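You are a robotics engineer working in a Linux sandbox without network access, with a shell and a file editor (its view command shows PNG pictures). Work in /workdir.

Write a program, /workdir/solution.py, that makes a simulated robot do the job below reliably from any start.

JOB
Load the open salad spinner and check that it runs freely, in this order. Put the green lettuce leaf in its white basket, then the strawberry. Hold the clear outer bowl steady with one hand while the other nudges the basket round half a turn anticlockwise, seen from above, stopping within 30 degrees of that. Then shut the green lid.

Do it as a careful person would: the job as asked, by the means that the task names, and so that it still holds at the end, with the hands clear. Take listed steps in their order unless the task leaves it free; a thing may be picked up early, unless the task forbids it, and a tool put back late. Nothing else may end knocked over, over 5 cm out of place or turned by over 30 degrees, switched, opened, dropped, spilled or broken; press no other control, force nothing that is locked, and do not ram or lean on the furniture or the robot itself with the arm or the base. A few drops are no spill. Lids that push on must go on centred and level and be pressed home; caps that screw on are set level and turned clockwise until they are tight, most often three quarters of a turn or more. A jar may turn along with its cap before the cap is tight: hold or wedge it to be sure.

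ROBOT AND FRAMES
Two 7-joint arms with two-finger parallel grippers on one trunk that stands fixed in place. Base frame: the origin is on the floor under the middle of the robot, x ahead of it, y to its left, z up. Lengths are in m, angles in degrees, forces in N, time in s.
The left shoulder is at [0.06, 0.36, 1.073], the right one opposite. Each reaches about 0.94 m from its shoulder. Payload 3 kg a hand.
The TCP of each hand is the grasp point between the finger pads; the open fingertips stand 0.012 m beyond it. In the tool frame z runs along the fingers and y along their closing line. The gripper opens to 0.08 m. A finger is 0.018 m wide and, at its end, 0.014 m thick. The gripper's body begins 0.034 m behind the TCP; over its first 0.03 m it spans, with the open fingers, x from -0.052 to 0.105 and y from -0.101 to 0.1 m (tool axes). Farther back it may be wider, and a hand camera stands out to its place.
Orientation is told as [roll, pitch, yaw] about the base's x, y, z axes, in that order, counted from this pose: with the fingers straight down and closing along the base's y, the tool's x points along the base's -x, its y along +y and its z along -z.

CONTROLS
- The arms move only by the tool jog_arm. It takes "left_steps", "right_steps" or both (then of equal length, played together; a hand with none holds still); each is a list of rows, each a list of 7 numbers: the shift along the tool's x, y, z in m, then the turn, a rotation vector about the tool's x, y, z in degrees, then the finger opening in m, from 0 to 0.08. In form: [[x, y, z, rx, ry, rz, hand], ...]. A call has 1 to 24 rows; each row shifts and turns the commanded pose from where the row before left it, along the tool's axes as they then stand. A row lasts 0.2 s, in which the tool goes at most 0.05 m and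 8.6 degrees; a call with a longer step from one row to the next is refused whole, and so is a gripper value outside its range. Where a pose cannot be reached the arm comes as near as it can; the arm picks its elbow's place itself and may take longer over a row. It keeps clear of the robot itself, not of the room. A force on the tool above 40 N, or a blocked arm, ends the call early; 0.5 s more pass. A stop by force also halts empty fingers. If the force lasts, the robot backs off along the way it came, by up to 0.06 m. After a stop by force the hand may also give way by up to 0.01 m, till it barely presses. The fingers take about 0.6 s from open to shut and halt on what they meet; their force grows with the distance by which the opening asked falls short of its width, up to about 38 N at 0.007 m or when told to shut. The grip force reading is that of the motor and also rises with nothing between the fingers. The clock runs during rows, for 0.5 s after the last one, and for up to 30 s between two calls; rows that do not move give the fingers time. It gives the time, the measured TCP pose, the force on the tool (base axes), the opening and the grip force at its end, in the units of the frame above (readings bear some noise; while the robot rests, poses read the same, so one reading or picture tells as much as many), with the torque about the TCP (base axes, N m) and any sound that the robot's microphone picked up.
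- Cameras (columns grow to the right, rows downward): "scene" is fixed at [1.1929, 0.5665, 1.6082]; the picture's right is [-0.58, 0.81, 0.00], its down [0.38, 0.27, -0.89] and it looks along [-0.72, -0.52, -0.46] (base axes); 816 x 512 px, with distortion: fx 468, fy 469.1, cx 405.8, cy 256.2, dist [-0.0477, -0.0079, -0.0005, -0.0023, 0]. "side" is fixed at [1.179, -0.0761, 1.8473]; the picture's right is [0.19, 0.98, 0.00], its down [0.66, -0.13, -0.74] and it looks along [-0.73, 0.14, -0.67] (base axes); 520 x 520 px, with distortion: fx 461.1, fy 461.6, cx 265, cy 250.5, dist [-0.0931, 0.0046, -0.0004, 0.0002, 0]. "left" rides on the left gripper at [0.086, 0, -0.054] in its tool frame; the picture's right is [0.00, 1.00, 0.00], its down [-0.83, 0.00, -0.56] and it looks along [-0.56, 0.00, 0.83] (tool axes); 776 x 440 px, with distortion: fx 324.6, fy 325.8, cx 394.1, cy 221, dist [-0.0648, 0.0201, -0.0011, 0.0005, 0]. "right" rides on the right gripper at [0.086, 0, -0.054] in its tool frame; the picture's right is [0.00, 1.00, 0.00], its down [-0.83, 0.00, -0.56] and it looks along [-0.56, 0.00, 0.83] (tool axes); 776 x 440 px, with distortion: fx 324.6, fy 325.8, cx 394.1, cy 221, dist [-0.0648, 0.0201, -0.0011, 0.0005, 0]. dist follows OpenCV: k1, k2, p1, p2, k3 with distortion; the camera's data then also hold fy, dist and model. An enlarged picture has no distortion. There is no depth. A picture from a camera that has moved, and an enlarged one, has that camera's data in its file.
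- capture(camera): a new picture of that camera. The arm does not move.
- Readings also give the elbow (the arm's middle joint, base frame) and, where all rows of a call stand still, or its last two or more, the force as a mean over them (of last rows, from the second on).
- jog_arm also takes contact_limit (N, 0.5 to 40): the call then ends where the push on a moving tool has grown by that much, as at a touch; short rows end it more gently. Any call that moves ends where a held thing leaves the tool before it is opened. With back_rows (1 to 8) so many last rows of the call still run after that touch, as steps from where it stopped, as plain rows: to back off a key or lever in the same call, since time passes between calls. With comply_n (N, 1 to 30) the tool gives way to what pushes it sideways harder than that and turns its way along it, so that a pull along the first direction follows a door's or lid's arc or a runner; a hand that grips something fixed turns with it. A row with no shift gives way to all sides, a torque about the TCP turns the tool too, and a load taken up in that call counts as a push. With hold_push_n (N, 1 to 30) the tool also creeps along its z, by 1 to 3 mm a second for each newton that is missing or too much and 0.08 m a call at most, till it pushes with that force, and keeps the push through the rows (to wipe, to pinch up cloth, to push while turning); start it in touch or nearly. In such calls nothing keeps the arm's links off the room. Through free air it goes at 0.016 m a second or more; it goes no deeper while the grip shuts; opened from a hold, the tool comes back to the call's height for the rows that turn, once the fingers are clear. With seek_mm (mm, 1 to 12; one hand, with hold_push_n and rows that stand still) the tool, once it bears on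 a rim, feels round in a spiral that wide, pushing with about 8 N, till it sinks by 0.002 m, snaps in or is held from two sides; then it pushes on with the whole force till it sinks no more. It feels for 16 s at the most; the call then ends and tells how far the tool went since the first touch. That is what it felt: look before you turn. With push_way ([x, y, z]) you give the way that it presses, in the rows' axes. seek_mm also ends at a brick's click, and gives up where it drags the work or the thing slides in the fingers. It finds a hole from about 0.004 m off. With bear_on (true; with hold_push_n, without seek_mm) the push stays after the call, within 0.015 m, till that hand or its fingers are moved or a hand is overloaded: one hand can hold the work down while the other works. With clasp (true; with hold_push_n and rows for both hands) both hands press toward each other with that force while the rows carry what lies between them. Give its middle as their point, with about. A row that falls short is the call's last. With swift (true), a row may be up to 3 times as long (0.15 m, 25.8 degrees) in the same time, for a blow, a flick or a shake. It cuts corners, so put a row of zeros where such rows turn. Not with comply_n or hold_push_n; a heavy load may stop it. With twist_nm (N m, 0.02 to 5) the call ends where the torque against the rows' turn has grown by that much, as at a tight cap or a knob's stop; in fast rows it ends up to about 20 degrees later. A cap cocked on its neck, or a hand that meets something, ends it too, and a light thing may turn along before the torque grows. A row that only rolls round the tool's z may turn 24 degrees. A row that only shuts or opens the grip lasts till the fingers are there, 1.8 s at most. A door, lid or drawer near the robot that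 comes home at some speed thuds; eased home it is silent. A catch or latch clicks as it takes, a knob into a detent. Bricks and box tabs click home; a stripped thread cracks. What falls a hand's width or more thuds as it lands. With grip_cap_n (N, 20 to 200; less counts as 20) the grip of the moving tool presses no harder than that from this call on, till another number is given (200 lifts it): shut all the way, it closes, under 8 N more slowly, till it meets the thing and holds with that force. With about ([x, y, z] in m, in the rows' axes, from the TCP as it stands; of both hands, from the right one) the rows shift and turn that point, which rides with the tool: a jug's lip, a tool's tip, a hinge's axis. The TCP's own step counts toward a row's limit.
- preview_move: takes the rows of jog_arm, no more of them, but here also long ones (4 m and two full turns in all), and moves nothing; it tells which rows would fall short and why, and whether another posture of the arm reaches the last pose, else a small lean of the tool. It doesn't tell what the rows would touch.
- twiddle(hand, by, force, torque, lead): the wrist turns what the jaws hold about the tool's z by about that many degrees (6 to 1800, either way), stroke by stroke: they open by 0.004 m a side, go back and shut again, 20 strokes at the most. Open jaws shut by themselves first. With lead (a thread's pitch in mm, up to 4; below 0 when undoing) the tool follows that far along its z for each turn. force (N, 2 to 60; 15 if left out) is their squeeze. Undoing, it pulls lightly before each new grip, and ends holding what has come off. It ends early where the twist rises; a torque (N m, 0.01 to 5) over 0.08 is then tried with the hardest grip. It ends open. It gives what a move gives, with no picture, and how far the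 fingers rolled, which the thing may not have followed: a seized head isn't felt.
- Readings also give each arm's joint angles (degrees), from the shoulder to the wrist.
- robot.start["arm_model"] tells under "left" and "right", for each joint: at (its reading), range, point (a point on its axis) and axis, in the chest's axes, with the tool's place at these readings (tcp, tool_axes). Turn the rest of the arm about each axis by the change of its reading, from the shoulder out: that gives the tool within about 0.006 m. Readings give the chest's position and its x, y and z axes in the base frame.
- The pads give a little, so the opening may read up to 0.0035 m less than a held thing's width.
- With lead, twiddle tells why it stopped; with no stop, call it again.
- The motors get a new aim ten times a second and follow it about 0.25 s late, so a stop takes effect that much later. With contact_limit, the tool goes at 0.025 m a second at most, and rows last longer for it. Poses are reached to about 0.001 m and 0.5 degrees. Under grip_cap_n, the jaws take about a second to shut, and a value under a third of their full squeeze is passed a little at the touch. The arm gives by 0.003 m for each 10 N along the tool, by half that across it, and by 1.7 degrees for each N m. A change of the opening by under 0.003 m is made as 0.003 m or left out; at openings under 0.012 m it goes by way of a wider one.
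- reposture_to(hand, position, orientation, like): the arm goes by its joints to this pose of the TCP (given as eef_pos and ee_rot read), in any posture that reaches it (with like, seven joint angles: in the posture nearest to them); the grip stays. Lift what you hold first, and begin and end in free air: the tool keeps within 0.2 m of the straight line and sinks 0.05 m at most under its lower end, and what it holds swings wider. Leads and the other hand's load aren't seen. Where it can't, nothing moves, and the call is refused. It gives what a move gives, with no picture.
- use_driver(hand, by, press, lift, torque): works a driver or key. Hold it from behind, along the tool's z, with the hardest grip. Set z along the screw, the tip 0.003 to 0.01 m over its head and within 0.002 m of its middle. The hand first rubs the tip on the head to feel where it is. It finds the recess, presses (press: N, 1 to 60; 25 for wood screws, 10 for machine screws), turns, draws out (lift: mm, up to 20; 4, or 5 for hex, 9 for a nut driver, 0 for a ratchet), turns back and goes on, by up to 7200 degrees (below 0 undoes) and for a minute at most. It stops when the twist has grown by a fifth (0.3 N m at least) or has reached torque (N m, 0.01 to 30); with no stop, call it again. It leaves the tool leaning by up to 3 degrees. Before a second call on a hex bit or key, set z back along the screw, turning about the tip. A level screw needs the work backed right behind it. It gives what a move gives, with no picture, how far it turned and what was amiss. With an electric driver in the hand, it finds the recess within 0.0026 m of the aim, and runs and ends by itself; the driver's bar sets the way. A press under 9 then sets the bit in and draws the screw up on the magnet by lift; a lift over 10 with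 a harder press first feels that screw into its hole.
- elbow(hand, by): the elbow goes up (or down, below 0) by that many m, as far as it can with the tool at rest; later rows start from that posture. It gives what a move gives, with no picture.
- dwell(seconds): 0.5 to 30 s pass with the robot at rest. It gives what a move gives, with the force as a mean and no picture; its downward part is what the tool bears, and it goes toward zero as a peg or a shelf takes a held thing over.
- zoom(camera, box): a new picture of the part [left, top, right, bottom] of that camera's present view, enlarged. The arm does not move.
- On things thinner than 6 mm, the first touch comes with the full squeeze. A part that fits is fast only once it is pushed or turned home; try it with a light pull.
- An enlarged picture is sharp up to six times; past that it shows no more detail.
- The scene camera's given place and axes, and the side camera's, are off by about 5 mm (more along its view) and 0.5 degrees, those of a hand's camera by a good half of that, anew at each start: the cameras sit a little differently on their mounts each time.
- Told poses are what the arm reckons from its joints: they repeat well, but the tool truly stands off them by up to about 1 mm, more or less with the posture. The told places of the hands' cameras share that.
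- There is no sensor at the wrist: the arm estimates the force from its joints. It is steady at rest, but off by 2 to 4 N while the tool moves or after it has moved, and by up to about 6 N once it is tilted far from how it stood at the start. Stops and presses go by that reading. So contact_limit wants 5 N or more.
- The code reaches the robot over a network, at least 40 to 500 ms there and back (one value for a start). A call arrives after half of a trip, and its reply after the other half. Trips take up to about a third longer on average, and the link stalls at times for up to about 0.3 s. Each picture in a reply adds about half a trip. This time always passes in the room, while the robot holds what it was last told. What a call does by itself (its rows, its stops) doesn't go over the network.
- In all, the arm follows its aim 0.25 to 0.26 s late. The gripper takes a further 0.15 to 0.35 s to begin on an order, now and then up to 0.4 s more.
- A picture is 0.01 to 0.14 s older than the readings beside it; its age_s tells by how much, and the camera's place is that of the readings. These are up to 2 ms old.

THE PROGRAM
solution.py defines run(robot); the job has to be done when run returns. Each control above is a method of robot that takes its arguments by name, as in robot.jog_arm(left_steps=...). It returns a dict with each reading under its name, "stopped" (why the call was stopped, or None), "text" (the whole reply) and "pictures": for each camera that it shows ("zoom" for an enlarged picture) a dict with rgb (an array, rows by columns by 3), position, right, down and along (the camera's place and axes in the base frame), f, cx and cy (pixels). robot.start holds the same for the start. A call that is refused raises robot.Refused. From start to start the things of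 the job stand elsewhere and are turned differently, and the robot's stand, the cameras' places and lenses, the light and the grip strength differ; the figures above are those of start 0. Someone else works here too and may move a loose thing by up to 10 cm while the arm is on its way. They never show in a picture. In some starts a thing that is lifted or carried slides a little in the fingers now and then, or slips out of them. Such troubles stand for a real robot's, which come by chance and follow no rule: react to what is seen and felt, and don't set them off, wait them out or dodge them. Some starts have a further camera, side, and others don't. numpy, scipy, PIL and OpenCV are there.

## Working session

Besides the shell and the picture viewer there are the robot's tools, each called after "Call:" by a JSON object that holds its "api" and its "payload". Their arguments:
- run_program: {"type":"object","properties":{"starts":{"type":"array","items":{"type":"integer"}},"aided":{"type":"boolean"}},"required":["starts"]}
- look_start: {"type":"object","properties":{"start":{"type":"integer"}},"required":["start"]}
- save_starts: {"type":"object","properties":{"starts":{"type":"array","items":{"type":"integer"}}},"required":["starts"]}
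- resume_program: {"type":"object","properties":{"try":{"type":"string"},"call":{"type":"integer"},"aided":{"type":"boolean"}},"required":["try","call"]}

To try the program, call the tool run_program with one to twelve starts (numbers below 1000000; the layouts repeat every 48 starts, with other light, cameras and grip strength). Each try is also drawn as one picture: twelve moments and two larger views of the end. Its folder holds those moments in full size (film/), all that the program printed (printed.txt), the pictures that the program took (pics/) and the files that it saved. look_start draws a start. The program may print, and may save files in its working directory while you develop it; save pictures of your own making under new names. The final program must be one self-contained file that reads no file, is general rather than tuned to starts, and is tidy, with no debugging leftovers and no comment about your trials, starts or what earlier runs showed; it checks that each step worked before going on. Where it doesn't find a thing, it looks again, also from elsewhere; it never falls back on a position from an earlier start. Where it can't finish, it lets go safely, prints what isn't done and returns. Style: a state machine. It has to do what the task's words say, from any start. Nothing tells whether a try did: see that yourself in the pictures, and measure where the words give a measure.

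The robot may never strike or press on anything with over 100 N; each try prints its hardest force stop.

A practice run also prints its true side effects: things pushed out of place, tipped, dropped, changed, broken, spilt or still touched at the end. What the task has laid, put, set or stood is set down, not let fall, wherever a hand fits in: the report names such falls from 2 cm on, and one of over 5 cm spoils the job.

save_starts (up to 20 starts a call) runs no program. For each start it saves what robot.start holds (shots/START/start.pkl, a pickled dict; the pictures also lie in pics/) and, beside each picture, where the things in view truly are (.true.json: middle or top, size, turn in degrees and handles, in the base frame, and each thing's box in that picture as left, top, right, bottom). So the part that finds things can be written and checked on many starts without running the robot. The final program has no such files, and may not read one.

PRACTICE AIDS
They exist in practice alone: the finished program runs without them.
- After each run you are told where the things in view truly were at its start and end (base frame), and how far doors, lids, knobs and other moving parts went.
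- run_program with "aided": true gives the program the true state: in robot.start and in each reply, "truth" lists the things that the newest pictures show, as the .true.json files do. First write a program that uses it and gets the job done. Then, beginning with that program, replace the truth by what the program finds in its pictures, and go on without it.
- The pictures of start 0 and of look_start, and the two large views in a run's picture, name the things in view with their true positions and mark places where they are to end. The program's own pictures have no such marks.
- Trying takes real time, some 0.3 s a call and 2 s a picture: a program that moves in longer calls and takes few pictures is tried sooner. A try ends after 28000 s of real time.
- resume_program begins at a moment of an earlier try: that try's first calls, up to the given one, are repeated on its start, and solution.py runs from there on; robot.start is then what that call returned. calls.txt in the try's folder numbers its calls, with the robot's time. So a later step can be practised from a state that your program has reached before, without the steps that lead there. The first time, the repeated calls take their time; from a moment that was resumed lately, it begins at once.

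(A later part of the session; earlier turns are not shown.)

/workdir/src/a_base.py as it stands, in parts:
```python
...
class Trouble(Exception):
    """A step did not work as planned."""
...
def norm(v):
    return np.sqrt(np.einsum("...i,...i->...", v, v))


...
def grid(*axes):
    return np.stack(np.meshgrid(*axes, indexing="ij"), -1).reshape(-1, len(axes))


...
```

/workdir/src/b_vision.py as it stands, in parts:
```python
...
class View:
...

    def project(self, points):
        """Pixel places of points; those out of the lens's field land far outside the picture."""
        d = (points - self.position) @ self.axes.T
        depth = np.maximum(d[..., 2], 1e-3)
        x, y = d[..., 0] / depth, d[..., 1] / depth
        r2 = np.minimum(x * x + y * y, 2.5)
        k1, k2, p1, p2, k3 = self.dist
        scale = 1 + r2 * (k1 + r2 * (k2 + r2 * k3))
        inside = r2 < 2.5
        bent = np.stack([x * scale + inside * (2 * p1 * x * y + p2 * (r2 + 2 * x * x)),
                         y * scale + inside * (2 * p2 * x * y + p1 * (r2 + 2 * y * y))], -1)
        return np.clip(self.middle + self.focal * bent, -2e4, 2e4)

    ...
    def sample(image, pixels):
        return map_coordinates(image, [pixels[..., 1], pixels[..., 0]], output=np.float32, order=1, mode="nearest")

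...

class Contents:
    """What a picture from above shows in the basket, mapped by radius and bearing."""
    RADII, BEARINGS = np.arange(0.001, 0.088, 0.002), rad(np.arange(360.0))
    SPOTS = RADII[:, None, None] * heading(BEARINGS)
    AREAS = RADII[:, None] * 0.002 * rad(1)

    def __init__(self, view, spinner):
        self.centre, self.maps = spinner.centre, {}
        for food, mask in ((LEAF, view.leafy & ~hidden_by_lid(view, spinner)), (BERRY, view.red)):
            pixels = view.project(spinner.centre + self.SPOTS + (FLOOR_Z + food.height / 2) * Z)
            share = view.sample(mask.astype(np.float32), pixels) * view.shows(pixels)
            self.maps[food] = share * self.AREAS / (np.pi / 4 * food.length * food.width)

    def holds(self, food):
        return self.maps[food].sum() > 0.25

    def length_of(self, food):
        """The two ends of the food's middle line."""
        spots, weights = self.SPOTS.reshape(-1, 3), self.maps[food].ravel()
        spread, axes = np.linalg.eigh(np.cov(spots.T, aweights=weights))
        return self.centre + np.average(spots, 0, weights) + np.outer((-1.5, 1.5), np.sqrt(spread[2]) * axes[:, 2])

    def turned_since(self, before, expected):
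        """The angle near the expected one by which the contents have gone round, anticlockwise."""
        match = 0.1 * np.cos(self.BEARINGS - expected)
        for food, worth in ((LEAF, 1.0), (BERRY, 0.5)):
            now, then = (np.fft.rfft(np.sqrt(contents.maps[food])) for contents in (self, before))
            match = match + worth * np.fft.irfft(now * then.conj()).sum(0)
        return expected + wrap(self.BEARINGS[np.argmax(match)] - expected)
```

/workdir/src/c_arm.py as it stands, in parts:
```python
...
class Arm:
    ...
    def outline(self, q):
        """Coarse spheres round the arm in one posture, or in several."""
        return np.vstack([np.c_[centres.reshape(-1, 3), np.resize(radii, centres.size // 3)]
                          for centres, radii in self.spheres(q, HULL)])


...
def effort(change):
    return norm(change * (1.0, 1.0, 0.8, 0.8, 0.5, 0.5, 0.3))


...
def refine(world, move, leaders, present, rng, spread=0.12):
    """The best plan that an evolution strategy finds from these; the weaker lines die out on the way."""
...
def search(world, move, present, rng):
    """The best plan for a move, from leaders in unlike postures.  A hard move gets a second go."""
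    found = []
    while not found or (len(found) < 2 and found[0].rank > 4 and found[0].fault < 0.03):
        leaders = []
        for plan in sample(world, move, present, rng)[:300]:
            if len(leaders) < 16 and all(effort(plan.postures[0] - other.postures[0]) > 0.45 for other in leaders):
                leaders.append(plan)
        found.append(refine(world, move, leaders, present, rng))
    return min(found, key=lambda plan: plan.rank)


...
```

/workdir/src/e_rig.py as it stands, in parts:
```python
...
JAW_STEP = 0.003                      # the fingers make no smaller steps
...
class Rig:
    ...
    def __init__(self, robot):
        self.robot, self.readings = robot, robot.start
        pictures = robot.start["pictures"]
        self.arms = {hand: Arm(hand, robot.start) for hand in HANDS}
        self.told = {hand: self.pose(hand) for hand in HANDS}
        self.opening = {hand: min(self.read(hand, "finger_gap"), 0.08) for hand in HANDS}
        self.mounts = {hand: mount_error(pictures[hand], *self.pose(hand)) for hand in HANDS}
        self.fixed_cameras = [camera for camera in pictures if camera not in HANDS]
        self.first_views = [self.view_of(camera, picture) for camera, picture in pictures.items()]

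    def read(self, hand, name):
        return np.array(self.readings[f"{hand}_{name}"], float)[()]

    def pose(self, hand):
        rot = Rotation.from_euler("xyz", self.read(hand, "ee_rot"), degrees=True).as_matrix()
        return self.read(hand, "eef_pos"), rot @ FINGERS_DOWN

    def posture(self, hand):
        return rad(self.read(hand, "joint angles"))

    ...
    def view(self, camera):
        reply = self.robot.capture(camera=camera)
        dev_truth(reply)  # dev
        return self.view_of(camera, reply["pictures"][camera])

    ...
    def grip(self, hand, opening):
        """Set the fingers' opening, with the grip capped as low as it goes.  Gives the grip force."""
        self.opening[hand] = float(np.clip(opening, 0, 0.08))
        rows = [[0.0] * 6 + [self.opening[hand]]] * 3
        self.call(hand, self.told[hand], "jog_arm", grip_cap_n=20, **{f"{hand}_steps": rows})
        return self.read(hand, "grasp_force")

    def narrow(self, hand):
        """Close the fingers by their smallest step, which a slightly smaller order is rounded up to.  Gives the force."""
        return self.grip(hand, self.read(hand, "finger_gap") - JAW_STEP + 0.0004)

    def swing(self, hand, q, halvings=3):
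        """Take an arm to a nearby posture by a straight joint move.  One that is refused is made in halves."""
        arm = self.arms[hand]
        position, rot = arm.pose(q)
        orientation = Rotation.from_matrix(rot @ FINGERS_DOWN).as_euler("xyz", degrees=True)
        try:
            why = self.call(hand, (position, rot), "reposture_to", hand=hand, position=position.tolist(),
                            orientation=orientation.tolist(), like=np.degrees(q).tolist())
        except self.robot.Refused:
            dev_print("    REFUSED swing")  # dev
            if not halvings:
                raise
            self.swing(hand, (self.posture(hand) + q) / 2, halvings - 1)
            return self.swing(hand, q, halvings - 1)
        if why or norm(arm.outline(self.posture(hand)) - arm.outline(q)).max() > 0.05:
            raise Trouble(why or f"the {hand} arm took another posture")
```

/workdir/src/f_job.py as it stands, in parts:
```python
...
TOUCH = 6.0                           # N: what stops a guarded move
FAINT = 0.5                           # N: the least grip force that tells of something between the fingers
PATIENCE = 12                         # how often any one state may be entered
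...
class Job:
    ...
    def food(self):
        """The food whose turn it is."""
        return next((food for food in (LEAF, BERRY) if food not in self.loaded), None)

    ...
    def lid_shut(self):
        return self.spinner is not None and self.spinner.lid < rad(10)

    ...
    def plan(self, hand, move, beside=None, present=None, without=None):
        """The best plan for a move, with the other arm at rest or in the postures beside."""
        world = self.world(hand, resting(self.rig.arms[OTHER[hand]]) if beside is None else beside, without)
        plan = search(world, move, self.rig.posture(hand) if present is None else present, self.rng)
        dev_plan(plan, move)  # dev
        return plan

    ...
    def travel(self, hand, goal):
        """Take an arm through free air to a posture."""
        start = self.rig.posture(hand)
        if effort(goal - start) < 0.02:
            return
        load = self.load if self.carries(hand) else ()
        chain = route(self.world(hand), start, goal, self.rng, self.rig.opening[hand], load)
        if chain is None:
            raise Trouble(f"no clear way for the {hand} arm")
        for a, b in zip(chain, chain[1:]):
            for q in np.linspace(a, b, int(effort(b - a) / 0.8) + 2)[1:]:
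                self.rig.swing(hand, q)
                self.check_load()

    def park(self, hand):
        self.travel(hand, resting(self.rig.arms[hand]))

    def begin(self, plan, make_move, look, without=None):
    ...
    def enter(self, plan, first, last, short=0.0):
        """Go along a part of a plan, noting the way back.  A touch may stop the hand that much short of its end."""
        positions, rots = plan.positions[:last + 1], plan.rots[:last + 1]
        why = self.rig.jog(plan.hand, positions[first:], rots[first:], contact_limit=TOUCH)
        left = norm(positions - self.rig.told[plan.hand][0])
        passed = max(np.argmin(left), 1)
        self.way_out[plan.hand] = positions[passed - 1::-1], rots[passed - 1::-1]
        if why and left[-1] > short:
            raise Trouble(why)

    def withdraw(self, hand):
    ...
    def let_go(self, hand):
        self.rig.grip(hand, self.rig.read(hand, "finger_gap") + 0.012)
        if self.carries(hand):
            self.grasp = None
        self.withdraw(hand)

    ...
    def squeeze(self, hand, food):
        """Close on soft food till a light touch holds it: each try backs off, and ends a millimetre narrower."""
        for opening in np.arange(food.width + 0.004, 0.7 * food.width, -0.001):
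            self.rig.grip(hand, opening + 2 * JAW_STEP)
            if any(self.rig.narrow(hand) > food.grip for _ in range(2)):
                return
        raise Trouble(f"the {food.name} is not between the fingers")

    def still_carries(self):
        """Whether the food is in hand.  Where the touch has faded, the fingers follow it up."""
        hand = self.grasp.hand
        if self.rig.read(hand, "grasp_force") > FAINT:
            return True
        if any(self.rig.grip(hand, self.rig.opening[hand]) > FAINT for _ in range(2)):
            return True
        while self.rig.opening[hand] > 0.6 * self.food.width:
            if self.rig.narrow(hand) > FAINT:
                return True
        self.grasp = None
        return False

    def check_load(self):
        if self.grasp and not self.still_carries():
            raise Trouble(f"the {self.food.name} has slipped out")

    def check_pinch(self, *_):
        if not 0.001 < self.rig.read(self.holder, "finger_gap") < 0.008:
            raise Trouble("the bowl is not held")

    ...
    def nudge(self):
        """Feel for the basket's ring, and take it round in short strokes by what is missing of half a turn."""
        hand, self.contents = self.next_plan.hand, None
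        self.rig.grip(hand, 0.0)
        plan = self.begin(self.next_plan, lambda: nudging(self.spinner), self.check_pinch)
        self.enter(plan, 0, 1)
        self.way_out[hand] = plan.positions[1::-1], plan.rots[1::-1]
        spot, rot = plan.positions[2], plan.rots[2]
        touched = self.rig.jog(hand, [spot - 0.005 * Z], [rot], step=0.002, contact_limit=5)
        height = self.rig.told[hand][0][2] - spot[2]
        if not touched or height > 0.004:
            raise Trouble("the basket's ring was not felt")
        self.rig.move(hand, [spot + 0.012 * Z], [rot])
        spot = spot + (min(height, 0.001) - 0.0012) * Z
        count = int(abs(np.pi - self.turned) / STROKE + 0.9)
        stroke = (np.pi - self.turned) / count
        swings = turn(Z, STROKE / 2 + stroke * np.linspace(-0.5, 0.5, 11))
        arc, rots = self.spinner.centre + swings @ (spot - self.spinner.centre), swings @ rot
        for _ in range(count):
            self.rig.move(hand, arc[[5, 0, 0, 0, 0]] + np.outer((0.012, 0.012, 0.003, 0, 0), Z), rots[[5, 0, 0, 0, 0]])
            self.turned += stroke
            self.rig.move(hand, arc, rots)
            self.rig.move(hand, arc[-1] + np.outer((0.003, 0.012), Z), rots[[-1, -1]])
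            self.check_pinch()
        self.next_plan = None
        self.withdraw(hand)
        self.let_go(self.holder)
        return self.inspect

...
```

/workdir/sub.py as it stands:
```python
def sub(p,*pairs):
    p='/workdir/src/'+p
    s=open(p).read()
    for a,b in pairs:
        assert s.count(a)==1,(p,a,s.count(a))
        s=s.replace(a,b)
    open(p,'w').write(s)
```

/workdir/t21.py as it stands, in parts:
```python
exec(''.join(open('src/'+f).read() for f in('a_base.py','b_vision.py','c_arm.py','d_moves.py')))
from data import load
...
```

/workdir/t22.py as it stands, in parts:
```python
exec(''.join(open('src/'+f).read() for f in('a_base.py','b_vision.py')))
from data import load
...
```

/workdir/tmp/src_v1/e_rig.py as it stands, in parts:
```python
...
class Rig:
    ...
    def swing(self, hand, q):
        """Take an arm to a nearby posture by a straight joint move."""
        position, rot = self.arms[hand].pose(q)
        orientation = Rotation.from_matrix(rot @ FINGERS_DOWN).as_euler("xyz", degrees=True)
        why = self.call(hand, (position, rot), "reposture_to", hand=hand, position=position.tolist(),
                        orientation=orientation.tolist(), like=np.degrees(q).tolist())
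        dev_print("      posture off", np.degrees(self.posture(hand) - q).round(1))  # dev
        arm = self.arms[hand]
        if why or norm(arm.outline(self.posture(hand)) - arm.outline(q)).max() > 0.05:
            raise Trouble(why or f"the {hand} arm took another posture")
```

```bash
cd /workdir; cat src/d_moves.py src/z_dev.py; cat exp5.py; cat mkexp.py; cat show.sh grips.sh
```

```text
# ---------------------------------------------------------------- the moves

CAMERA_PLACE = np.array([0.086, 0, -0.0545])
CAMERA_LEAN = rad(34.2)               # of a hand camera's view from the tool's z
ALL_ROUND = (-3.6, 3.6)
STROKE = rad(30)
TAB_GRIP, TAB_RISE = 0.275, 0.003     # where the fingers take the tab: from the hinge, and toward the lid's top


def posed(yaw, pitch=0.0, roll=0.0):
    """Fingers down, then leant about their closing line (pitch) and across it (roll), then turned."""
    return turn(Z, yaw) @ turn(Y, pitch) @ turn(X, roll) @ FINGERS_DOWN


def lowest_corner(rot, width):
    """How far fingertips that span this width reach below the TCP."""
    return np.abs(rot[..., 2, :]) @ (FINGER_HALF, width / 2, FINGERTIP)


def looking(target, spinner, distances, slant):
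    """Aim the hand's camera at a target, with a clear line of sight."""
    def path(bearing, tilt, yaw, distance):
        rot = turn(Z, bearing) @ turn(Y, tilt) @ posed(yaw - bearing, CAMERA_LEAN)
        back = apply(turn(Z, bearing) @ turn(Y, tilt), Z)
        sight = target + distance[:, None, None] * np.linspace(0.2, 1, 14)[:, None] * back[:, None]
        blocked = (0.04 - spinner.to_lid(sight).min(1)).clip(0)
        position = sight[:, -1] - rot @ CAMERA_PLACE
        return position[:, None], rot[:, None], 1.5 * (tilt / slant) ** 2 + 150 * blocked + 3 * (1 + rot[:, 2, 2])
    return Move(path, [ALL_ROUND, (0, slant), ALL_ROUND, distances], 0.08)


def grasping(food, seen):
    """Come down on food that lies on the counter, with the fingers to either side of its length."""
    opening = food.width + 0.028

    def path(yaw, pitch, roll, shift, *detour):
        rot = posed(seen.axis + yaw, pitch, roll)
        position = seen.position + shift[:, None] * heading(seen.axis) - 0.005 * rot[..., 2]
        position[:, 2] = np.maximum(position[:, 2], COUNTER_Z + 0.0015 + lowest_corner(rot, opening + 0.028))
        leg = apply(rot, np.stack(detour, -1) - 0.075 * Z)
        leg[:, 2] = leg[:, 2].clip(0)
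        hover = -0.035 * rot[..., 2]
        hover[:, 2] = hover[:, 2].clip(food.height + 0.008)
        positions = (position[:, None] + np.array([1, 0.66, 0.33, 0, 0, 0])[:, None] * leg[:, None]
                     + np.array([1, 1, 1, 1, 0.5, 0])[:, None] * hover[:, None])
        askew = (food is LEAF) * wrap(2 * yaw) / 2
        cost = ((pitch / lean) ** 2 + (roll / rad(12)) ** 2 + (shift / 0.005) ** 2 + (askew / rad(12)) ** 2
                + (norm(np.stack(detour, -1)) / 0.06) ** 2)
        return positions, np.repeat(rot[:, None], 6, 1), cost
    lean, roll, shift = (rad(28), 0.0, 0.008) if food is LEAF else (rad(45), rad(12), 0.0)
    bounds = [ALL_ROUND, (-rad(70), rad(70)), (-roll, roll), (-shift, shift), (-0.05, 0.06), (-0.07, 0.07), (0, 0.05)]
    return Move(path, bounds, opening, touches="counter")


def placing(food, load, spinner, taken=()):
    """Reach as deep into the basket as the hand fits, near its middle and beside what lies there."""
    length = unit(load[-1, :3] - load[0, :3])

    def path(yaw, pitch, roll, along, across, height):
        rot = posed(yaw, pitch, roll)
        position = spinner.centre + apply(turn(Z, yaw), np.stack([along, across + 0.096 * roll, height], -1))
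        drop = (position + 0.006 * rot[..., 2]) * (1, 1, 0)
        off = norm(drop - spinner.centre)
        cost = 90 * (height - 0.955).clip(0) + 200 * (off - (0.04 if food is LEAF else 0.028)).clip(0)
        if food is LEAF:
            cost = cost + 40 * (0.028 - off).clip(0) + (rot[:, 2] @ length / 0.65) ** 4
        for a, b in taken:
            cost = cost + 40 * (0.04 - to_segment(drop, a, b)).clip(0)
        lift = np.linspace(1, 0, 7)[:, None] ** 1.5 * (RIM_Z + 0.035 + food.reach - height)[:, None, None] * Z
        return position[:, None] + lift, np.repeat(rot[:, None], 7, 1), cost
    bounds = [ALL_ROUND, (-rad(40), rad(40)), (-rad(30), rad(30)), (-0.045, 0.045), (-0.02, 0.02), (0.95, 1.02)]
    return Move(path, bounds, food.width + 0.012, load)


def holding(spinner):
    """Pinch the bowl's rim square on one of its flats, so that it is not twisted, and above the basket's ring."""
    def path(aside, flip, pitch):
        bearing = spinner.facing + FLAT * (aside // FLAT + 0.5)
        rot = turn(Z, bearing) @ turn(Y, WALL_LEAN) @ posed(np.where(flip > 0, np.pi / 2, -np.pi / 2), pitch)
        above = lowest_corner(rot, 0.0)[:, None] - 0.006
        position = spinner.centre + (RIM_R + np.tan(WALL_LEAN) * above) * heading(bearing) + (RIM_Z + above) * Z
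        positions = position[:, None] - np.array([[0.07], [0.045], [0.02], [0]]) * rot[:, None, :, 2]
        return positions, np.repeat(rot[:, None], 4, 1), (pitch / rad(20)) ** 2
    return Move(path, [ALL_ROUND, (-1, 1), (-rad(35), rad(35))], 0.018, touches="bowl")


def nudging(spinner):
    """Rest the shut fingertips on the basket's ring and take it along, anticlockwise."""
    def path(bearing, yaw, lean, sway):
        bearings = bearing[:, None] + STROKE * np.array([-0.5, -0.5, -0.5, -0.17, 0.17, 0.5, 0.5])
        local = turn(Y, lean) @ turn(X, sway) @ posed(yaw)
        tip = FINGERTIP * local[..., 2]
        width = np.abs(local[:, 0, :2]) @ (FINGER_HALF, 0.014)
        offset = (RING_R - (width - 0.006).clip(0) / 2)[:, None] * X - tip
        offset[:, 2] = RING_TOP + lowest_corner(local, 0.028)
        positions = spinner.centre + apply(turn(Z, bearings), offset[:, None])
        positions[..., 2] += (0.06, 0.015, 0, 0, 0, 0, 0.015)
        return positions, turn(Z, bearings) @ local[:, None], (lean / rad(12)) ** 2 + (sway / rad(25)) ** 2
    return Move(path, [ALL_ROUND, ALL_ROUND, (-rad(20), rad(20)), (-rad(40), rad(40))], 0.0, touches="bowl")


def shutting(spinner, ends):
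    """Take the lid's tab by its side edges and lead it down; the pads swivel on it as the hand's angle changes."""
    share = np.r_[0, 0, np.linspace(0, 1, 10), 1]
    backed = np.r_[0.06, 0.03, np.zeros(10), 0.05][:, None]

    def lid(end, *_):
        return spinner.lid + share * (end - spinner.lid)[:, None]

    def path(end, flip, first, middle, last, roll):
        hinge, radial, lateral, top = spinner.frame(lid(end))
        swivel = first[:, None] + share * (last - first)[:, None] + 4 * share * (1 - share) * middle[:, None]
        back = np.cos(swivel)[..., None] * top + np.sin(swivel)[..., None] * radial
        closing = np.where(flip > 0, 1, -1)[:, None, None] * lateral + 0 * back
        rots = np.stack([np.cross(back, closing), closing, -back], -1) @ turn(X, roll)[:, None]
        cost = (10 * (end - ends[0]) + 1.0 * (end > ends[0] + 0.01) + 0.3 * np.abs(np.diff(swivel)).sum(1)
                + 50 * (np.abs(swivel - rad(90)).max(1) - rad(125)).clip(0) + (roll / rad(8)) ** 2)
        return hinge + TAB_GRIP * radial + TAB_RISE * top - backed * rots[..., 2], rots, cost
    bounds = [ends, (-1, 1), (-rad(35), rad(215)), (-rad(45), rad(45)), (-rad(35), rad(215)), (-rad(12), rad(12))]
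    return Move(path, bounds, TAB_WIDTH + 0.02, touches="lid", lid=lid)


def resting(arm, outward=55):
    """A high posture, turned by so many degrees to the arm's own side."""
    return rad([arm.senses[0] * arm.side * outward, -25, 0, 82, 0, 122, 0])


np.set_printoptions(precision=4, suppress=True, linewidth=220)
_T = {}; _LOG = []
def dev_print(*a): print(*a)
def dev_state(job, state):
    if not _T: dev_truth(job.rig.robot.start)
    _LOG.append(state.__name__); print('STATE', state.__name__, job.rig.readings['time_s'])
def dev_end(job):
    print(' ' * 1900); print('STATES', ' '.join(s for s in _LOG if s != 'choose'), )
def dev_truth(reply):
    th = {t['name']: t for t in reply.get('truth', []) if 'top' not in t}
    out = []
    for k, t in th.items():
        if k in ('lettuce leaf', 'strawberry', 'salad spinner'): v = (t['centre'], t['yaw'], t['tilt'])
        elif k in ('salad spinner basket', 'salad spinner lid'): v = t['now']
        else: continue
        if k not in _T or _T[k]['v'] != v: out.append('%s %s' % (k.split()[-1], v))
        _T[k] = dict(t, v=v)
    if out: print('        truth', ' | '.join(out))
def dev_spinner(sp):
    if 'salad spinner basket' in _T and 'salad spinner lid' in _T:
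        c = np.array(_T['salad spinner basket']['pivot']); h = np.array(_T['salad spinner lid']['pivot']) - c
        print('    spinner', sp.centre[:2], '%.1f' % np.degrees(sp.facing), 'ERR', ((sp.centre - c)[:2] * 1000).round(1), '%.1f' % np.degrees(wrap(sp.facing - np.arctan2(h[1], h[0]))))
    else: print('    spinner', sp.centre[:2], '%.1f' % np.degrees(sp.facing))
def dev_food(food, seen):
    t = _T.get(food.name)
    print('    food', food.name, seen.position[:2], '%.0f w %.2f eyes %d' % (np.degrees(seen.axis), seen.weight, seen.eyes),
          *(['ERR', ((seen.position - t['centre'])[:2] * 1000).round(1), '%.0f' % ((food is LEAF) * np.degrees(wrap(2 * (seen.axis - rad(t['yaw'] + 90)))) / 2)] if t else []))
def dev_contents(job, c):
    print('    contents', ['%.2f' % m.sum() for m in c.maps.values()], 'turned %.0f' % np.degrees(job.turned), 'true', _T.get('salad spinner basket', {}).get('now'))
def dev_view(rig, hand):
    rig.view(hand)
def dev_call(rig, hand, control, goal, arguments):
    r = rig.readings; p, R = rig.pose(hand)
    extra = [l for l in r['text'].split('\n') if 'heard' in l or 'reach' in l]
    print('      %6.1f %s %s at %s off %s F %s gap %.4f/%.4f %.1f N' % (r['time_s'], hand, control[:6], p, ((p - goal[0]) * 1000).round(1), rig.read(hand, 'wrist_force'),
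          r[hand + '_finger_gap'], rig.opening[hand], r[hand + '_grasp_force']), (r['stopped'] or '')[:90], *extra)
def dev_plan(plan, move):
    print('    plan', move.path.__qualname__.split('.')[0], plan.hand, 'cost %.2f fault %.4f' % (plan.cost, plan.fault), plan.numbers.round(3), np.degrees(plan.postures[0]).round())
import numpy as np
def run(robot):
    st = dict(t=robot.start['time_s'])
    def grip(o, n=3):
        r = robot.jog_arm(**{H + '_steps': [[0.0] * 6 + [o / 1000]] * n}, grip_cap_n=20)
        st['g'], st['f'], st['dt'], st['t'] = r[H + '_finger_gap'] * 1000, r[H + '_grasp_force'], r['time_s'] - st['t'], r['time_s']
        return '%.1f:%.1f%s' % (st['g'], st['f'], '!' if r['stopped'] else '')
    out = []; aim = W
    for k in range(N):
        grip(aim + 6); grip(st['g'] - 2.6); g = st['g']
        out.append('%.1f>' % (g - 3) + grip(g - 2.6))
        if st['f'] > 8 or '!' in out[-1]: break
        aim = st['g'] - 1
    print(*out); grip(60)
"""python mkexp.py START FILE: dev build + a shim for resumed tries + FILE"""
import sys,subprocess,pickle
subprocess.run([sys.executable,'build.py'])
d=pickle.load(open(f'shots/{int(sys.argv[1])%48}/start.pkl','rb'))
keep={k:d[k] for k in ('arm_model','chest position','chest axes')}
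open('solution.py','a').write('''
def resumed(robot):
    st = dict(%r, **{k: v for k, v in robot.start.items() if k != 'arm_model'})
    st['pictures'] = {c: robot.capture(camera=c)['pictures'][c] for c in ('scene', 'left', 'right')}
    robot.start = st
    return robot
''' % keep + open(sys.argv[2]).read())
#!/bin/bash
# condensed log of a run
grep -v "repost" $1/printed.txt | grep -vE "^ +$|STATE choose" | awk '/jog_ar/ && !/stopped|heard|reach/ {next} {print}' | cut -c1-${2:-190}
#!/bin/bash
# gripper history round each food pick: gap:force
for r in "$@"; do echo "== $r"; awk '/^STATE (pick|place)/{if($2=="pick")printf "\n"; printf "[%s] ",$2; on=1; next} /^STATE/{on=0} /slipped|moved|between/{printf "<%s> ",$0} on && /gap/{for(i=1;i<=NF;i++) if($i=="gap"){split($(i+1),a,"/"); if(a[1]<0.05 && ($(i+2)>=0.25 || last)){printf "%s%.1f:%s%s ", ($3=="repost"?"r":""), a[1]*1000,$(i+2), ($0~/heard/?"(thud)":""); last=1} else last=0}}' $r/printed.txt; echo; done
```

```bash
cd /workdir; ./show.sh runs/036_start7 200 | sed -n 1,90p
```

```text
        truth leaf ([0.683, -0.415, 0.904], -78.0, 0) | strawberry ([0.793, 0.397, 0.914], 125.0, 0) | spinner ([0.8, 0.117, 0.964], 83.0, 0) | basket 0.0 | lid 105.0
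STATE survey 0.0
    spinner score 2.32
    spinner [0.8121 0.1186] 173.3 ERR [5.1 2.6] 1.0
    food lettuce leaf [ 0.6987 -0.4146] 9 w 3.73 eyes 4 ERR [15.7  0.4] -3
    food strawberry [0.8    0.3982] 0 w 2.20 eyes 2 ERR [7.  1.2] -0
STATE pick 0.0
    plan grasping right cost 1.50 fault 0.0000 [-0.078 -0.271  0.    -0.    -0.001 -0.001  0.   ] [  3.   7.  -9. 122.   7.  36. -15.]
    plan placing right cost 8.52 fault 0.0002 [ 1.535 -0.698 -0.079 -0.045  0.02   1.01 ] [  3.  79.  97.  34. -63.  73. -49.]
    plan grasping left cost 12.25 fault 0.0903 [ 2.696  0.939  0.     0.005  0.036 -0.026  0.028] [  62.   70.  -26.   38.  -19.   34. -122.]
    food lettuce leaf [ 0.6993 -0.4103] 12 w 0.86 eyes 1 ERR [16.3  4.7] -0
    plan grasping right cost 1.28 fault 0.0000 [-0.078 -0.271  0.    -0.    -0.001 -0.001  0.   ] [  4.   7.  -9. 122.   8.  36. -19.]
    food lettuce leaf [ 0.7012 -0.4097] 12 w 0.74 eyes 1 ERR [18.2  5.3] 0
STATE place 51.2
        truth leaf ([0.8, 0.066, 1.094], 4.0, 32)
    ring score 0.28
    spinner [0.8121 0.1186] 173.3 ERR [5.1 2.6] 1.0
    plan placing right cost 7.37 fault 0.0006 [ 1.462 -0.698 -0.02  -0.044  0.015  1.004] [  4.  82. 106.  34. -71.  76. -45.]
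        truth leaf ([0.795, 0.07, 1.095], 2.0, 32)
    ring score 0.25
    spinner [0.8129 0.1197] 173.3 ERR [5.9 3.7] 1.0
    plan placing right cost 8.59 fault 0.0004 [ 1.356 -0.698  0.097 -0.045  0.01   1.01 ] [  3.  78.  96.  35. -58.  75. -42.]
        truth leaf ([0.783, 0.073, 0.99], 0.0, 32)
STATE inspect 73.0
    plan looking right cost 0.85 fault 0.0000 [-1.865  0.032 -2.414  0.418] [   6.   61.   79.   37.  -65.   71. -177.]
        truth leaf ([0.785, 0.085, 0.92], 10.0, 0) | basket 0.1
    ring score 0.73
    spinner [0.8077 0.1176] 173.3 ERR [0.7 1.6] 1.0
    lid score 0.33
    spinner [0.8077 0.1176] 172.3 ERR [0.7 1.6] -0.1
    contents ['1.10', '0.00'] turned 0 true 0.1
STATE pick 77.5
    plan grasping left cost 0.84 fault 0.0000 [ 0.438 -0.015 -0.022  0.     0.004 -0.003  0.001] [-43.  59.  72.  69. -54.  85.  45.]
    plan placing left cost 10.71 fault 0.0075 [ 1.402 -0.187 -0.071 -0.029  0.018  1.02 ] [ 45.  75. -95.  35.  75. 101.  86.]
    plan grasping right cost 7.09 fault 0.1686 [ 3.345  1.22   0.063  0.     0.049 -0.037  0.05 ] [  76.   69.  -50.   55.  -16.   24. -101.]
    food strawberry [0.7975 0.3989] 0 w 0.75 eyes 1 ERR [4.5 1.9] -0
    plan grasping left cost 0.38 fault 0.0000 [ 0.438 -0.015 -0.022  0.     0.004 -0.003  0.001] [-42.  56.  68.  70. -50.  82.  44.]
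    food strawberry [0.7983 0.4   ] 0 w 0.33 eyes 1 ERR [5.3 3. ] -0
STATE place 146.2
place: the left hand has no room for it
STATE recover 146.2
        truth strawberry ([0.788, 0.395, 1.025], 124.0, 0)
STATE survey 146.2
    spinner score 1.07
    spinner [0.8077 0.1176] 172.3 ERR [0.7 1.6] -0.1
STATE place 146.2
    plan placing left cost 14.70 fault 0.0061 [ 1.244 -0.113  0.029 -0.045  0.02   1.02 ] [ 45.  73. -92.  34.  75. 105.  78.]
place: the left hand has no room for it
STATE recover 146.2
STATE survey 146.2
    spinner score 1.07
    spinner [0.8077 0.1176] 172.3 ERR [0.7 1.6] -0.1
STATE place 146.2
    plan placing left cost 13.62 fault 0.0063 [ 0.968 -0.129 -0.022 -0.044 -0.007  1.02 ] [ 45.  73. -91.  35.  75. 100.  63.]
place: the left hand has no room for it
STATE recover 146.2
STATE survey 146.2
    spinner score 1.07
    spinner [0.8077 0.1176] 172.3 ERR [0.7 1.6] -0.1
STATE place 146.2
    plan placing left cost 14.42 fault 0.0060 [-1.854  0.109 -0.003  0.044 -0.02   1.02 ] [  45.   76.  -99.   35.   83.  106. -100.]
place: the left hand has no room for it
STATE recover 146.2
STATE survey 146.2
    spinner score 1.08
    spinner [0.8077 0.1176] 172.3 ERR [0.7 1.6] -0.1
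STATE place 146.2
    plan placing left cost 11.12 fault 0.0000 [ 1.593  0.698  0.225  0.044 -0.01   1.02 ] [-19.  71.  75.  40. -25.  93. 110.]
    REFUSED swing
        truth strawberry ([0.793, 0.155, 1.073], 178.0, 43)
    ring score 0.47
    spinner [0.8094 0.1159] 172.3 ERR [ 2.4 -0.1] -0.1
    plan placing left cost 11.08 fault 0.0000 [ 1.604  0.698  0.235  0.043 -0.009  1.02 ] [-18.  70.  73.  40. -23.  93. 110.]
        truth strawberry ([0.793, 0.153, 1.02], 179.0, 43)
STATE inspect 184.5
    plan looking left cost 0.64 fault 0.0000 [1.718 0.    1.551 0.338] [-15.  58.  61.  39. -16.  87. 110.]
        truth leaf ([0.783, 0.082, 0.92], 10.0, 0) | strawberry ([0.817, 0.082, 0.929], 138.0, 115)
    ring score 0.67
    spinner [0.8099 0.1158] 172.3 ERR [ 2.9 -0.2] -0.1
    lid score 0.28
    spinner [0.8099 0.1158] 172.6 ERR [ 2.9 -0.2] 0.3
    contents ['1.10', '0.41'] turned 0 true 0.1
STATE hold 186.1
    plan nudging right cost 5.05 fault 0.0006 [-1.334  3.301  0.249  0.556] [-16.  65.  80.  71. -84.  61. -35.]
    plan holding left cost 3.98 fault 0.0003 [-0.889  0.251 -0.565] [ -16.   53.   38.   44.    2.  103. -133.]
    plan nudging left cost 5.12 fault 0.0302 [-2.906  1.834 -0.27   0.171] [ 38.  44. -39.  57.  37. 101. -69.]
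    plan holding right cost 3.02 fault 0.0373 [ 1.785  0.741 -0.211] [ 13.  55.  25.  38. -13.  74.  21.]
    ring score 0.49
    spinner [0.8085 0.1184] 172.6 ERR [1.5 2.4] 0.3
    plan holding left cost 3.67 fault 0.0002 [-0.889  0.251 -0.565] [ -17.   53.   40.   46.    1.  102. -132.]
```

```bash
cd /workdir; grep -n -B8 -A3 "another posture" runs/036_start18/printed.txt | cut -c1-220; cat runs/038*/printed.txt | cut -c1-900
```

```text
195-    spinner [0.4522 0.4634] 108.3 ERR [0.2 0.4] -0.8
196-    contents ['1.17', '0.44'] turned 174 true 174.1
197-STATE shut 275.8
198-    plan shutting left cost 0.92 fault 0.0001 [ 0.     0.566  1.533 -0.067  1.189  0.   ] [ 49. -43. -60.  85. -22. 113. -85.]
199-    plan shutting right cost 8.78 fault 0.1674 [ 0.331 -0.661  3.533  0.331  0.54   0.165] [ 44.  74.  84.  46.   3.   9. -76.]
200-       281.4 left jog_ar at [0.4677 0.448  1.1218] off [ 0.  -0.1  0.1] F [-0.2  0.5 -0.4] gap 0.0703/0.0700 0.1 N 
201-       283.5 left repost at [0.4411 0.5666 1.3371] off [-0.5 -0.3 -0. ] F [ 1.2 -0.4 -0.3] gap 0.0703/0.0700 0.0 N 
202-       285.6 left repost at [0.3818 0.6777 1.3481] off [ 0.9 -1.  -0.1] F [-0.4  0.6  0.4] gap 0.0703/0.0700 0.0 N 
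203:shut: the left arm took another posture
204-STATE recover 285.6
205-STATE survey 285.6
206-    spinner score 1.53
207-    spinner [0.4522 0.4634] 108.3 ERR [0.2 0.4] -0.8
208-STATE shut 285.6
209-    plan shutting left cost 0.83 fault 0.0001 [ 0.     1.     1.089  0.008  1.065 -0.015] [ 46. -39. -75.  84.   5. 112. -93.]
210-    plan shutting right cost 6.43 fault 0.1640 [ 0.236  0.771  3.653 -0.202  1.521 -0.058] [ 42.  83. 100.  45.   4.  17.  91.]
211-       293.5 left jog_ar at [0.381  0.6793 1.3478] off [ 0.1  0.6 -0.4] F [0.2 0.1 0.2] gap 0.0703/0.0700 0.0 N 
212-       294.9 left repost at [0.3728 0.7002 1.3351] off [-0.1  0.1  0.1] F [-0.1  1.4 -0.9] gap 0.0703/0.0700 0.0 N 
213:shut: the left arm took another posture
214-STATE recover 294.9
215-STATE survey 294.9
216-    spinner score 1.51
31.1>31.0:0.0 30.1>30.2:0.6 29.2>29.8:0.6 28.7>29.3:1.8 28.4>29.3:1.7 28.2>29.0:2.1 28.2>29.0:2.1 28.2>29.0:2.5 28.2>29.0:2.5 28.0>29.0:2.4 28.0>29.0:2.8 28.0>29.0:2.5 28.0>29.0:3.0 28.0>29.0:2.8 28.0>29.0:2.3 28.0>29.0:2.1 28.0>29.0:2.7 28.0>29.0:2.5 28.0>29.0:2.3 28.0>29.0:3.1 28.0>29.0:2.7 28.0>29.0:2.5 28.0>29.0:2.1 28.0>29.0:2.4 28.0>29.0:2.5 28.0>29.0:2.4 28.0>29.0:2.9 28.0>29.0:2.6 28.0>29.0:2.9 28.0>29.0:3.0 28.0>29.0:2.6 28.0>29.0:2.5 28.0>29.0:2.3 28.0>29.0:2.4 28.0>29.0:2.3 28.0>29.0:2.2 28.0>29.0:2.8 28.0>29.0:2.7 28.0>28.8:2.6 28.0>29.0:2.8 28.0>28.8:2.5 28.0>28.8:2.8 28.0>28.8:2.6 28.0>28.8:2.4 28.0>28.8:2.8 28.0>28.8:2.5 28.0>28.8:2.2 28.0>28.8:2.5 28.0>28.8:2.4 28.0>28.8:2.9
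```

```bash
cd /workdir; cat sub.py; cat > ed1.py <<'EOF'
from sub import sub
sub('f_job.py',
('''        for opening in np.arange(food.width + 0.004, 0.7 * food.width, -0.001):
            self.rig.grip(hand, opening + 2 * JAW_STEP)
            if any(self.rig.narrow(hand) > food.grip for _ in range(2)):
                return
        raise Trouble(f"the {food.name} is not between the fingers")
''','''        aim = food.width + 0.004
        for _ in range(40):
            self.rig.grip(hand, aim + 2 * JAW_STEP)
            while (before := self.rig.gap(hand)) > aim + JAW_STEP - 0.0005:
                if self.rig.narrow(hand) > food.grip or before - self.rig.gap(hand) < JAW_STEP - 0.0007:
                    return
            aim = min(aim, self.rig.gap(hand) - 0.001)
            if aim < 0.7 * food.width:
                break
        raise Trouble(f"the {food.name} is not between the fingers")
'''),
('''        """Whether the food is in hand.  Where the touch has faded, the fingers follow it up."""
        hand = self.grasp.hand
        if self.rig.read(hand, "grasp_force") > FAINT:
            return True
        if any(self.rig.grip(hand, self.rig.opening[hand]) > FAINT for _ in range(2)):
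            return True
        while self.rig.opening[hand] > 0.6 * self.food.width:
            if self.rig.narrow(hand) > FAINT:
                return True
        self.grasp = None
        return False
''','''        """Whether the food is in hand: by touch, or else by sight."""
        hand = self.grasp.hand
        if self.rig.read(hand, "grasp_force") < FAINT:
            if not between_fingers(self.rig.view(hand), self.food, *self.rig.pose(hand)):
                self.grasp = None
        return self.grasp is not None
'''),
('''self.rig.grip(hand, self.rig.read(hand, "finger_gap") + 0.012)''','''self.rig.grip(hand, self.rig.gap(hand) + 0.012)'''),
('''0.001 < self.rig.read(self.holder, "finger_gap") < 0.008''','''0.001 < self.rig.gap(self.holder) < 0.008'''),
('''        for a, b in zip(chain, chain[1:]):
            for q in np.linspace(a, b, int(effort(b - a) / 0.8) + 2)[1:]:
                self.rig.swing(hand, q)
                self.check_load()
''','''        for a, b in zip(chain, chain[1:]):
            stops = np.linspace(a, b, int(effort(b - a) / 0.8) + 2)
            for before, after in zip(stops, stops[1:]):
                if norm(arm.outline(self.rig.posture(hand)) - arm.outline(before)).max() > 0.05:
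                    raise Trouble(f"the {hand} arm took another posture")
                self.rig.swing(hand, after)
                self.check_load()
'''),
('''        start = self.rig.posture(hand)
        if effort''','''        arm, start = self.rig.arms[hand], self.rig.posture(hand)
        if effort'''),
('self.spinner.lid < rad(10)','self.spinner.lid < rad(20)'),
('[spot - 0.005 * Z], [rot], step=0.002, contact_limit=5)','[spot - 0.008 * Z], [rot], step=0.002, contact_limit=5)'),
('''FAINT = 0.5                           # N: the least grip force that tells of something between the fingers''',
 '''FAINT = 0.8                           # N: the least grip force that tells of something between the fingers'''),
)
sub('e_rig.py',
('''        arm = self.arms[hand]
        position, rot = arm.pose(q)
''','''        position, rot = self.arms[hand].pose(q)
'''),
('''        if why or norm(arm.outline(self.posture(hand)) - arm.outline(q)).max() > 0.05:
            raise Trouble(why or f"the {hand} arm took another posture")''','''        if why:
            raise Trouble(why)'''),
('''    def posture(self, hand):''','''    def gap(self, hand):
        return self.read(hand, "finger_gap")

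    def posture(self, hand):'''),
('min(self.read(hand, "finger_gap"), 0.08)','min(self.gap(hand), 0.08)'),
('self.grip(hand, self.read(hand, "finger_gap") - JAW_STEP','self.grip(hand, self.gap(hand) - JAW_STEP'),
)
sub('b_vision.py',
('''class Contents:''','''def between_fingers(view, food, position, rot):
    """Whether a hand's own picture shows this food between its pads."""
    spots = position + grid(*[np.linspace(-0.008, 0.008, 5)] * 2, [0.005]) @ rot.T
    return view.sample(view.colour_of(food).astype(np.float32), view.project(spots)).mean() > 0.3


class Contents:'''),
('''    def project(self, points):''','''    def colour_of(self, food):
        return self.leafy if food is LEAF else self.red

    def project(self, points):'''),
)
sub('d_moves.py',
('''(-rad(40), rad(40)), (-rad(30), rad(30)), (-0.045, 0.045), (-0.02, 0.02), (0.95, 1.02)]''','''(-rad(48), rad(48)), (-rad(30), rad(30)), (-0.055, 0.055), (-0.025, 0.025), (0.95, 1.035)]'''),
)
sub('c_arm.py',
('''    """The best plan for a move, from leaders in unlike postures.  A hard move gets a second go."""
    found = []
    while not found or (len(found) < 2 and found[0].rank > 4 and found[0].fault < 0.03):
''','''    """The best plan for a move, from leaders in unlike postures.  A hard move gets further goes."""
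    best = None
    for good_enough in (4, 1000, 1000.002, np.inf):
'''),
('''        found.append(refine(world, move, leaders, present, rng))
    return min(found, key=lambda plan: plan.rank)
''','''        best = min(filter(None, (best, refine(world, move, leaders, present, rng))), key=lambda plan: plan.rank)
        if best.rank < good_enough or best.fault > 0.03:
            return best
'''),
)
EOF
python ed1.py && python build.py && python -V; grep -n "grasp_force\|^ .*gap 0.0[23]" runs/036_start7/printed.txt | sed -n 1,60p | cut -c1-170
```

```text
def sub(p,*pairs):
    p='/workdir/src/'+p
    s=open(p).read()
    for a,b in pairs:
        assert s.count(a)==1,(p,a,s.count(a))
        s=s.replace(a,b)
    open(p,'w').write(s)
1494 lines
Python 3.13.15
87:       110.0 left jog_ar at [0.7971 0.3996 0.9196] off [-0.3  0.7  0.1] F [1.4 0.6 1.5] gap 0.0374/0.0379 0.0 N 
88:       111.2 left jog_ar at [0.7971 0.3996 0.9195] off [-0.3  0.7 -0. ] F [1.4 0.6 1.6] gap 0.0345/0.0348 0.2 N 
89:       112.7 left jog_ar at [0.7971 0.3996 0.9196] off [-0.3  0.7  0.1] F [1.4 0.7 1.5] gap 0.0396/0.0400 0.0 N 
90:       113.9 left jog_ar at [0.7971 0.3996 0.9196] off [-0.3  0.7  0.1] F [1.4 0.7 1.6] gap 0.0365/0.0370 0.1 N 
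91:       115.2 left jog_ar at [0.7971 0.3996 0.9195] off [-0.3  0.7 -0. ] F [1.4 0.8 1.5] gap 0.0334/0.0339 0.1 N 
92:       116.8 left jog_ar at [0.7971 0.3996 0.9196] off [-0.3  0.7  0.1] F [1.5 0.7 1.6] gap 0.0385/0.0390 0.0 N 
93:       118.1 left jog_ar at [0.7971 0.3996 0.9195] off [-0.3  0.7 -0. ] F [1.4 0.7 1.6] gap 0.0354/0.0359 0.0 N 
94:       119.3 left jog_ar at [0.7971 0.3996 0.9195] off [-0.3  0.7 -0. ] F [1.4 0.6 1.5] gap 0.0326/0.0328 0.0 N 
95:       120.8 left jog_ar at [0.7971 0.3996 0.9196] off [-0.3  0.7  0.1] F [1.4 0.6 1.6] gap 0.0374/0.0380 0.0 N 
96:       122.0 left jog_ar at [0.7971 0.3996 0.9195] off [-0.3  0.7 -0. ] F [1.4 0.7 1.6] gap 0.0345/0.0348 0.0 N 
97:       123.3 left jog_ar at [0.7971 0.3996 0.9195] off [-0.3  0.7 -0. ] F [1.5 0.6 1.6] gap 0.0317/0.0319 0.1 N 
98:       124.9 left jog_ar at [0.7971 0.3996 0.9195] off [-0.3  0.7 -0. ] F [1.4 0.5 1.7] gap 0.0365/0.0370 0.2 N 
99:       126.2 left jog_ar at [0.7971 0.3996 0.9196] off [-0.3  0.7  0.1] F [1.4 0.6 1.5] gap 0.0337/0.0339 0.1 N 
100:       127.4 left jog_ar at [0.7971 0.3996 0.9195] off [-0.3  0.7 -0. ] F [1.4 0.6 1.6] gap 0.0306/0.0311 0.1 N 
101:       129.1 left jog_ar at [0.7971 0.3996 0.9196] off [-0.3  0.7  0.1] F [1.4 0.6 1.6] gap 0.0356/0.0360 0.1 N 
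102:       130.3 left jog_ar at [0.7971 0.3996 0.9195] off [-0.3  0.7 -0. ] F [1.5 0.6 1.6] gap 0.0326/0.0330 0.0 N 
103:       131.5 left jog_ar at [0.7971 0.3996 0.9196] off [-0.3  0.7  0.1] F [1.4 0.5 1.6] gap 0.0297/0.0300 0.0 N 
104:       133.2 left jog_ar at [0.7971 0.3996 0.9196] off [-0.3  0.7  0.1] F [1.4 0.6 1.5] gap 0.0345/0.0350 0.2 N 
105:       134.4 left jog_ar at [0.7971 0.3996 0.9195] off [-0.3  0.7 -0. ] F [1.4 0.6 1.6] gap 0.0317/0.0319 0.1 N 
106:       135.7 left jog_ar at [0.7971 0.3996 0.9195] off [-0.3  0.7 -0. ] F [1.3 0.6 1.6] gap 0.0288/0.0291 0.5 N 
107:       137.1 left jog_ar at [0.7971 0.3996 0.9195] off [-0.3  0.7 -0. ] F [1.4 0.5 1.6] gap 0.0339/0.0340 0.0 N 
108:       138.4 left jog_ar at [0.7971 0.3996 0.9195] off [-0.3  0.7 -0. ] F [1.3 0.6 1.6] gap 0.0308/0.0313 0.2 N 
109:       139.6 left jog_ar at [0.7971 0.3996 0.9195] off [-0.3  0.7 -0. ] F [1.4 0.5 1.6] gap 0.0284/0.0282 1.6 N 
110:       141.1 left jog_ar at [0.7971 0.3996 0.9196] off [-0.3  0.7  0.1] F [1.4 0.5 1.6] gap 0.0332/0.0330 0.1 N 
111:       142.3 left jog_ar at [0.7971 0.3996 0.9195] off [-0.3  0.7 -0. ] F [1.4 0.6 1.6] gap 0.0304/0.0306 0.1 N 
112:       143.6 left jog_ar at [0.7971 0.3996 0.9196] off [-0.3  0.7  0.1] F [1.4 0.6 1.6] gap 0.0282/0.0278 2.2 N 
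113:       146.2 left jog_ar at [0.793  0.3966 1.0299] off [ 0.3  0.7 -0.2] F [ 0.6  1.5 -0.6] gap 0.0282/0.0278 2.5 N 
144:       173.5 left repost at [0.8022 0.3821 1.0975] off [-0.2 -0.3  0. ] F [-2.   1.7 -0.3] gap 0.0282/0.0278 2.6 N 
146:       175.2 left repost at [0.8053 0.264  1.0809] off [-0.2 -0.9  0.3] F [-0.4  1.5 -1. ] gap 0.0282/0.0278 2.6 N 
147:       176.9 left repost at [0.7952 0.161  1.0738] off [-0.1 -0.  -0.2] F [-0.4  3.   0.2] gap 0.0282/0.0278 2.1 N 
152:       180.8 left jog_ar at [0.7948 0.159  1.0204] off [-0.1  0.3  0.4] F [-2.2  1.9  1.3] gap 0.0282/0.0278 2.5 N 
```

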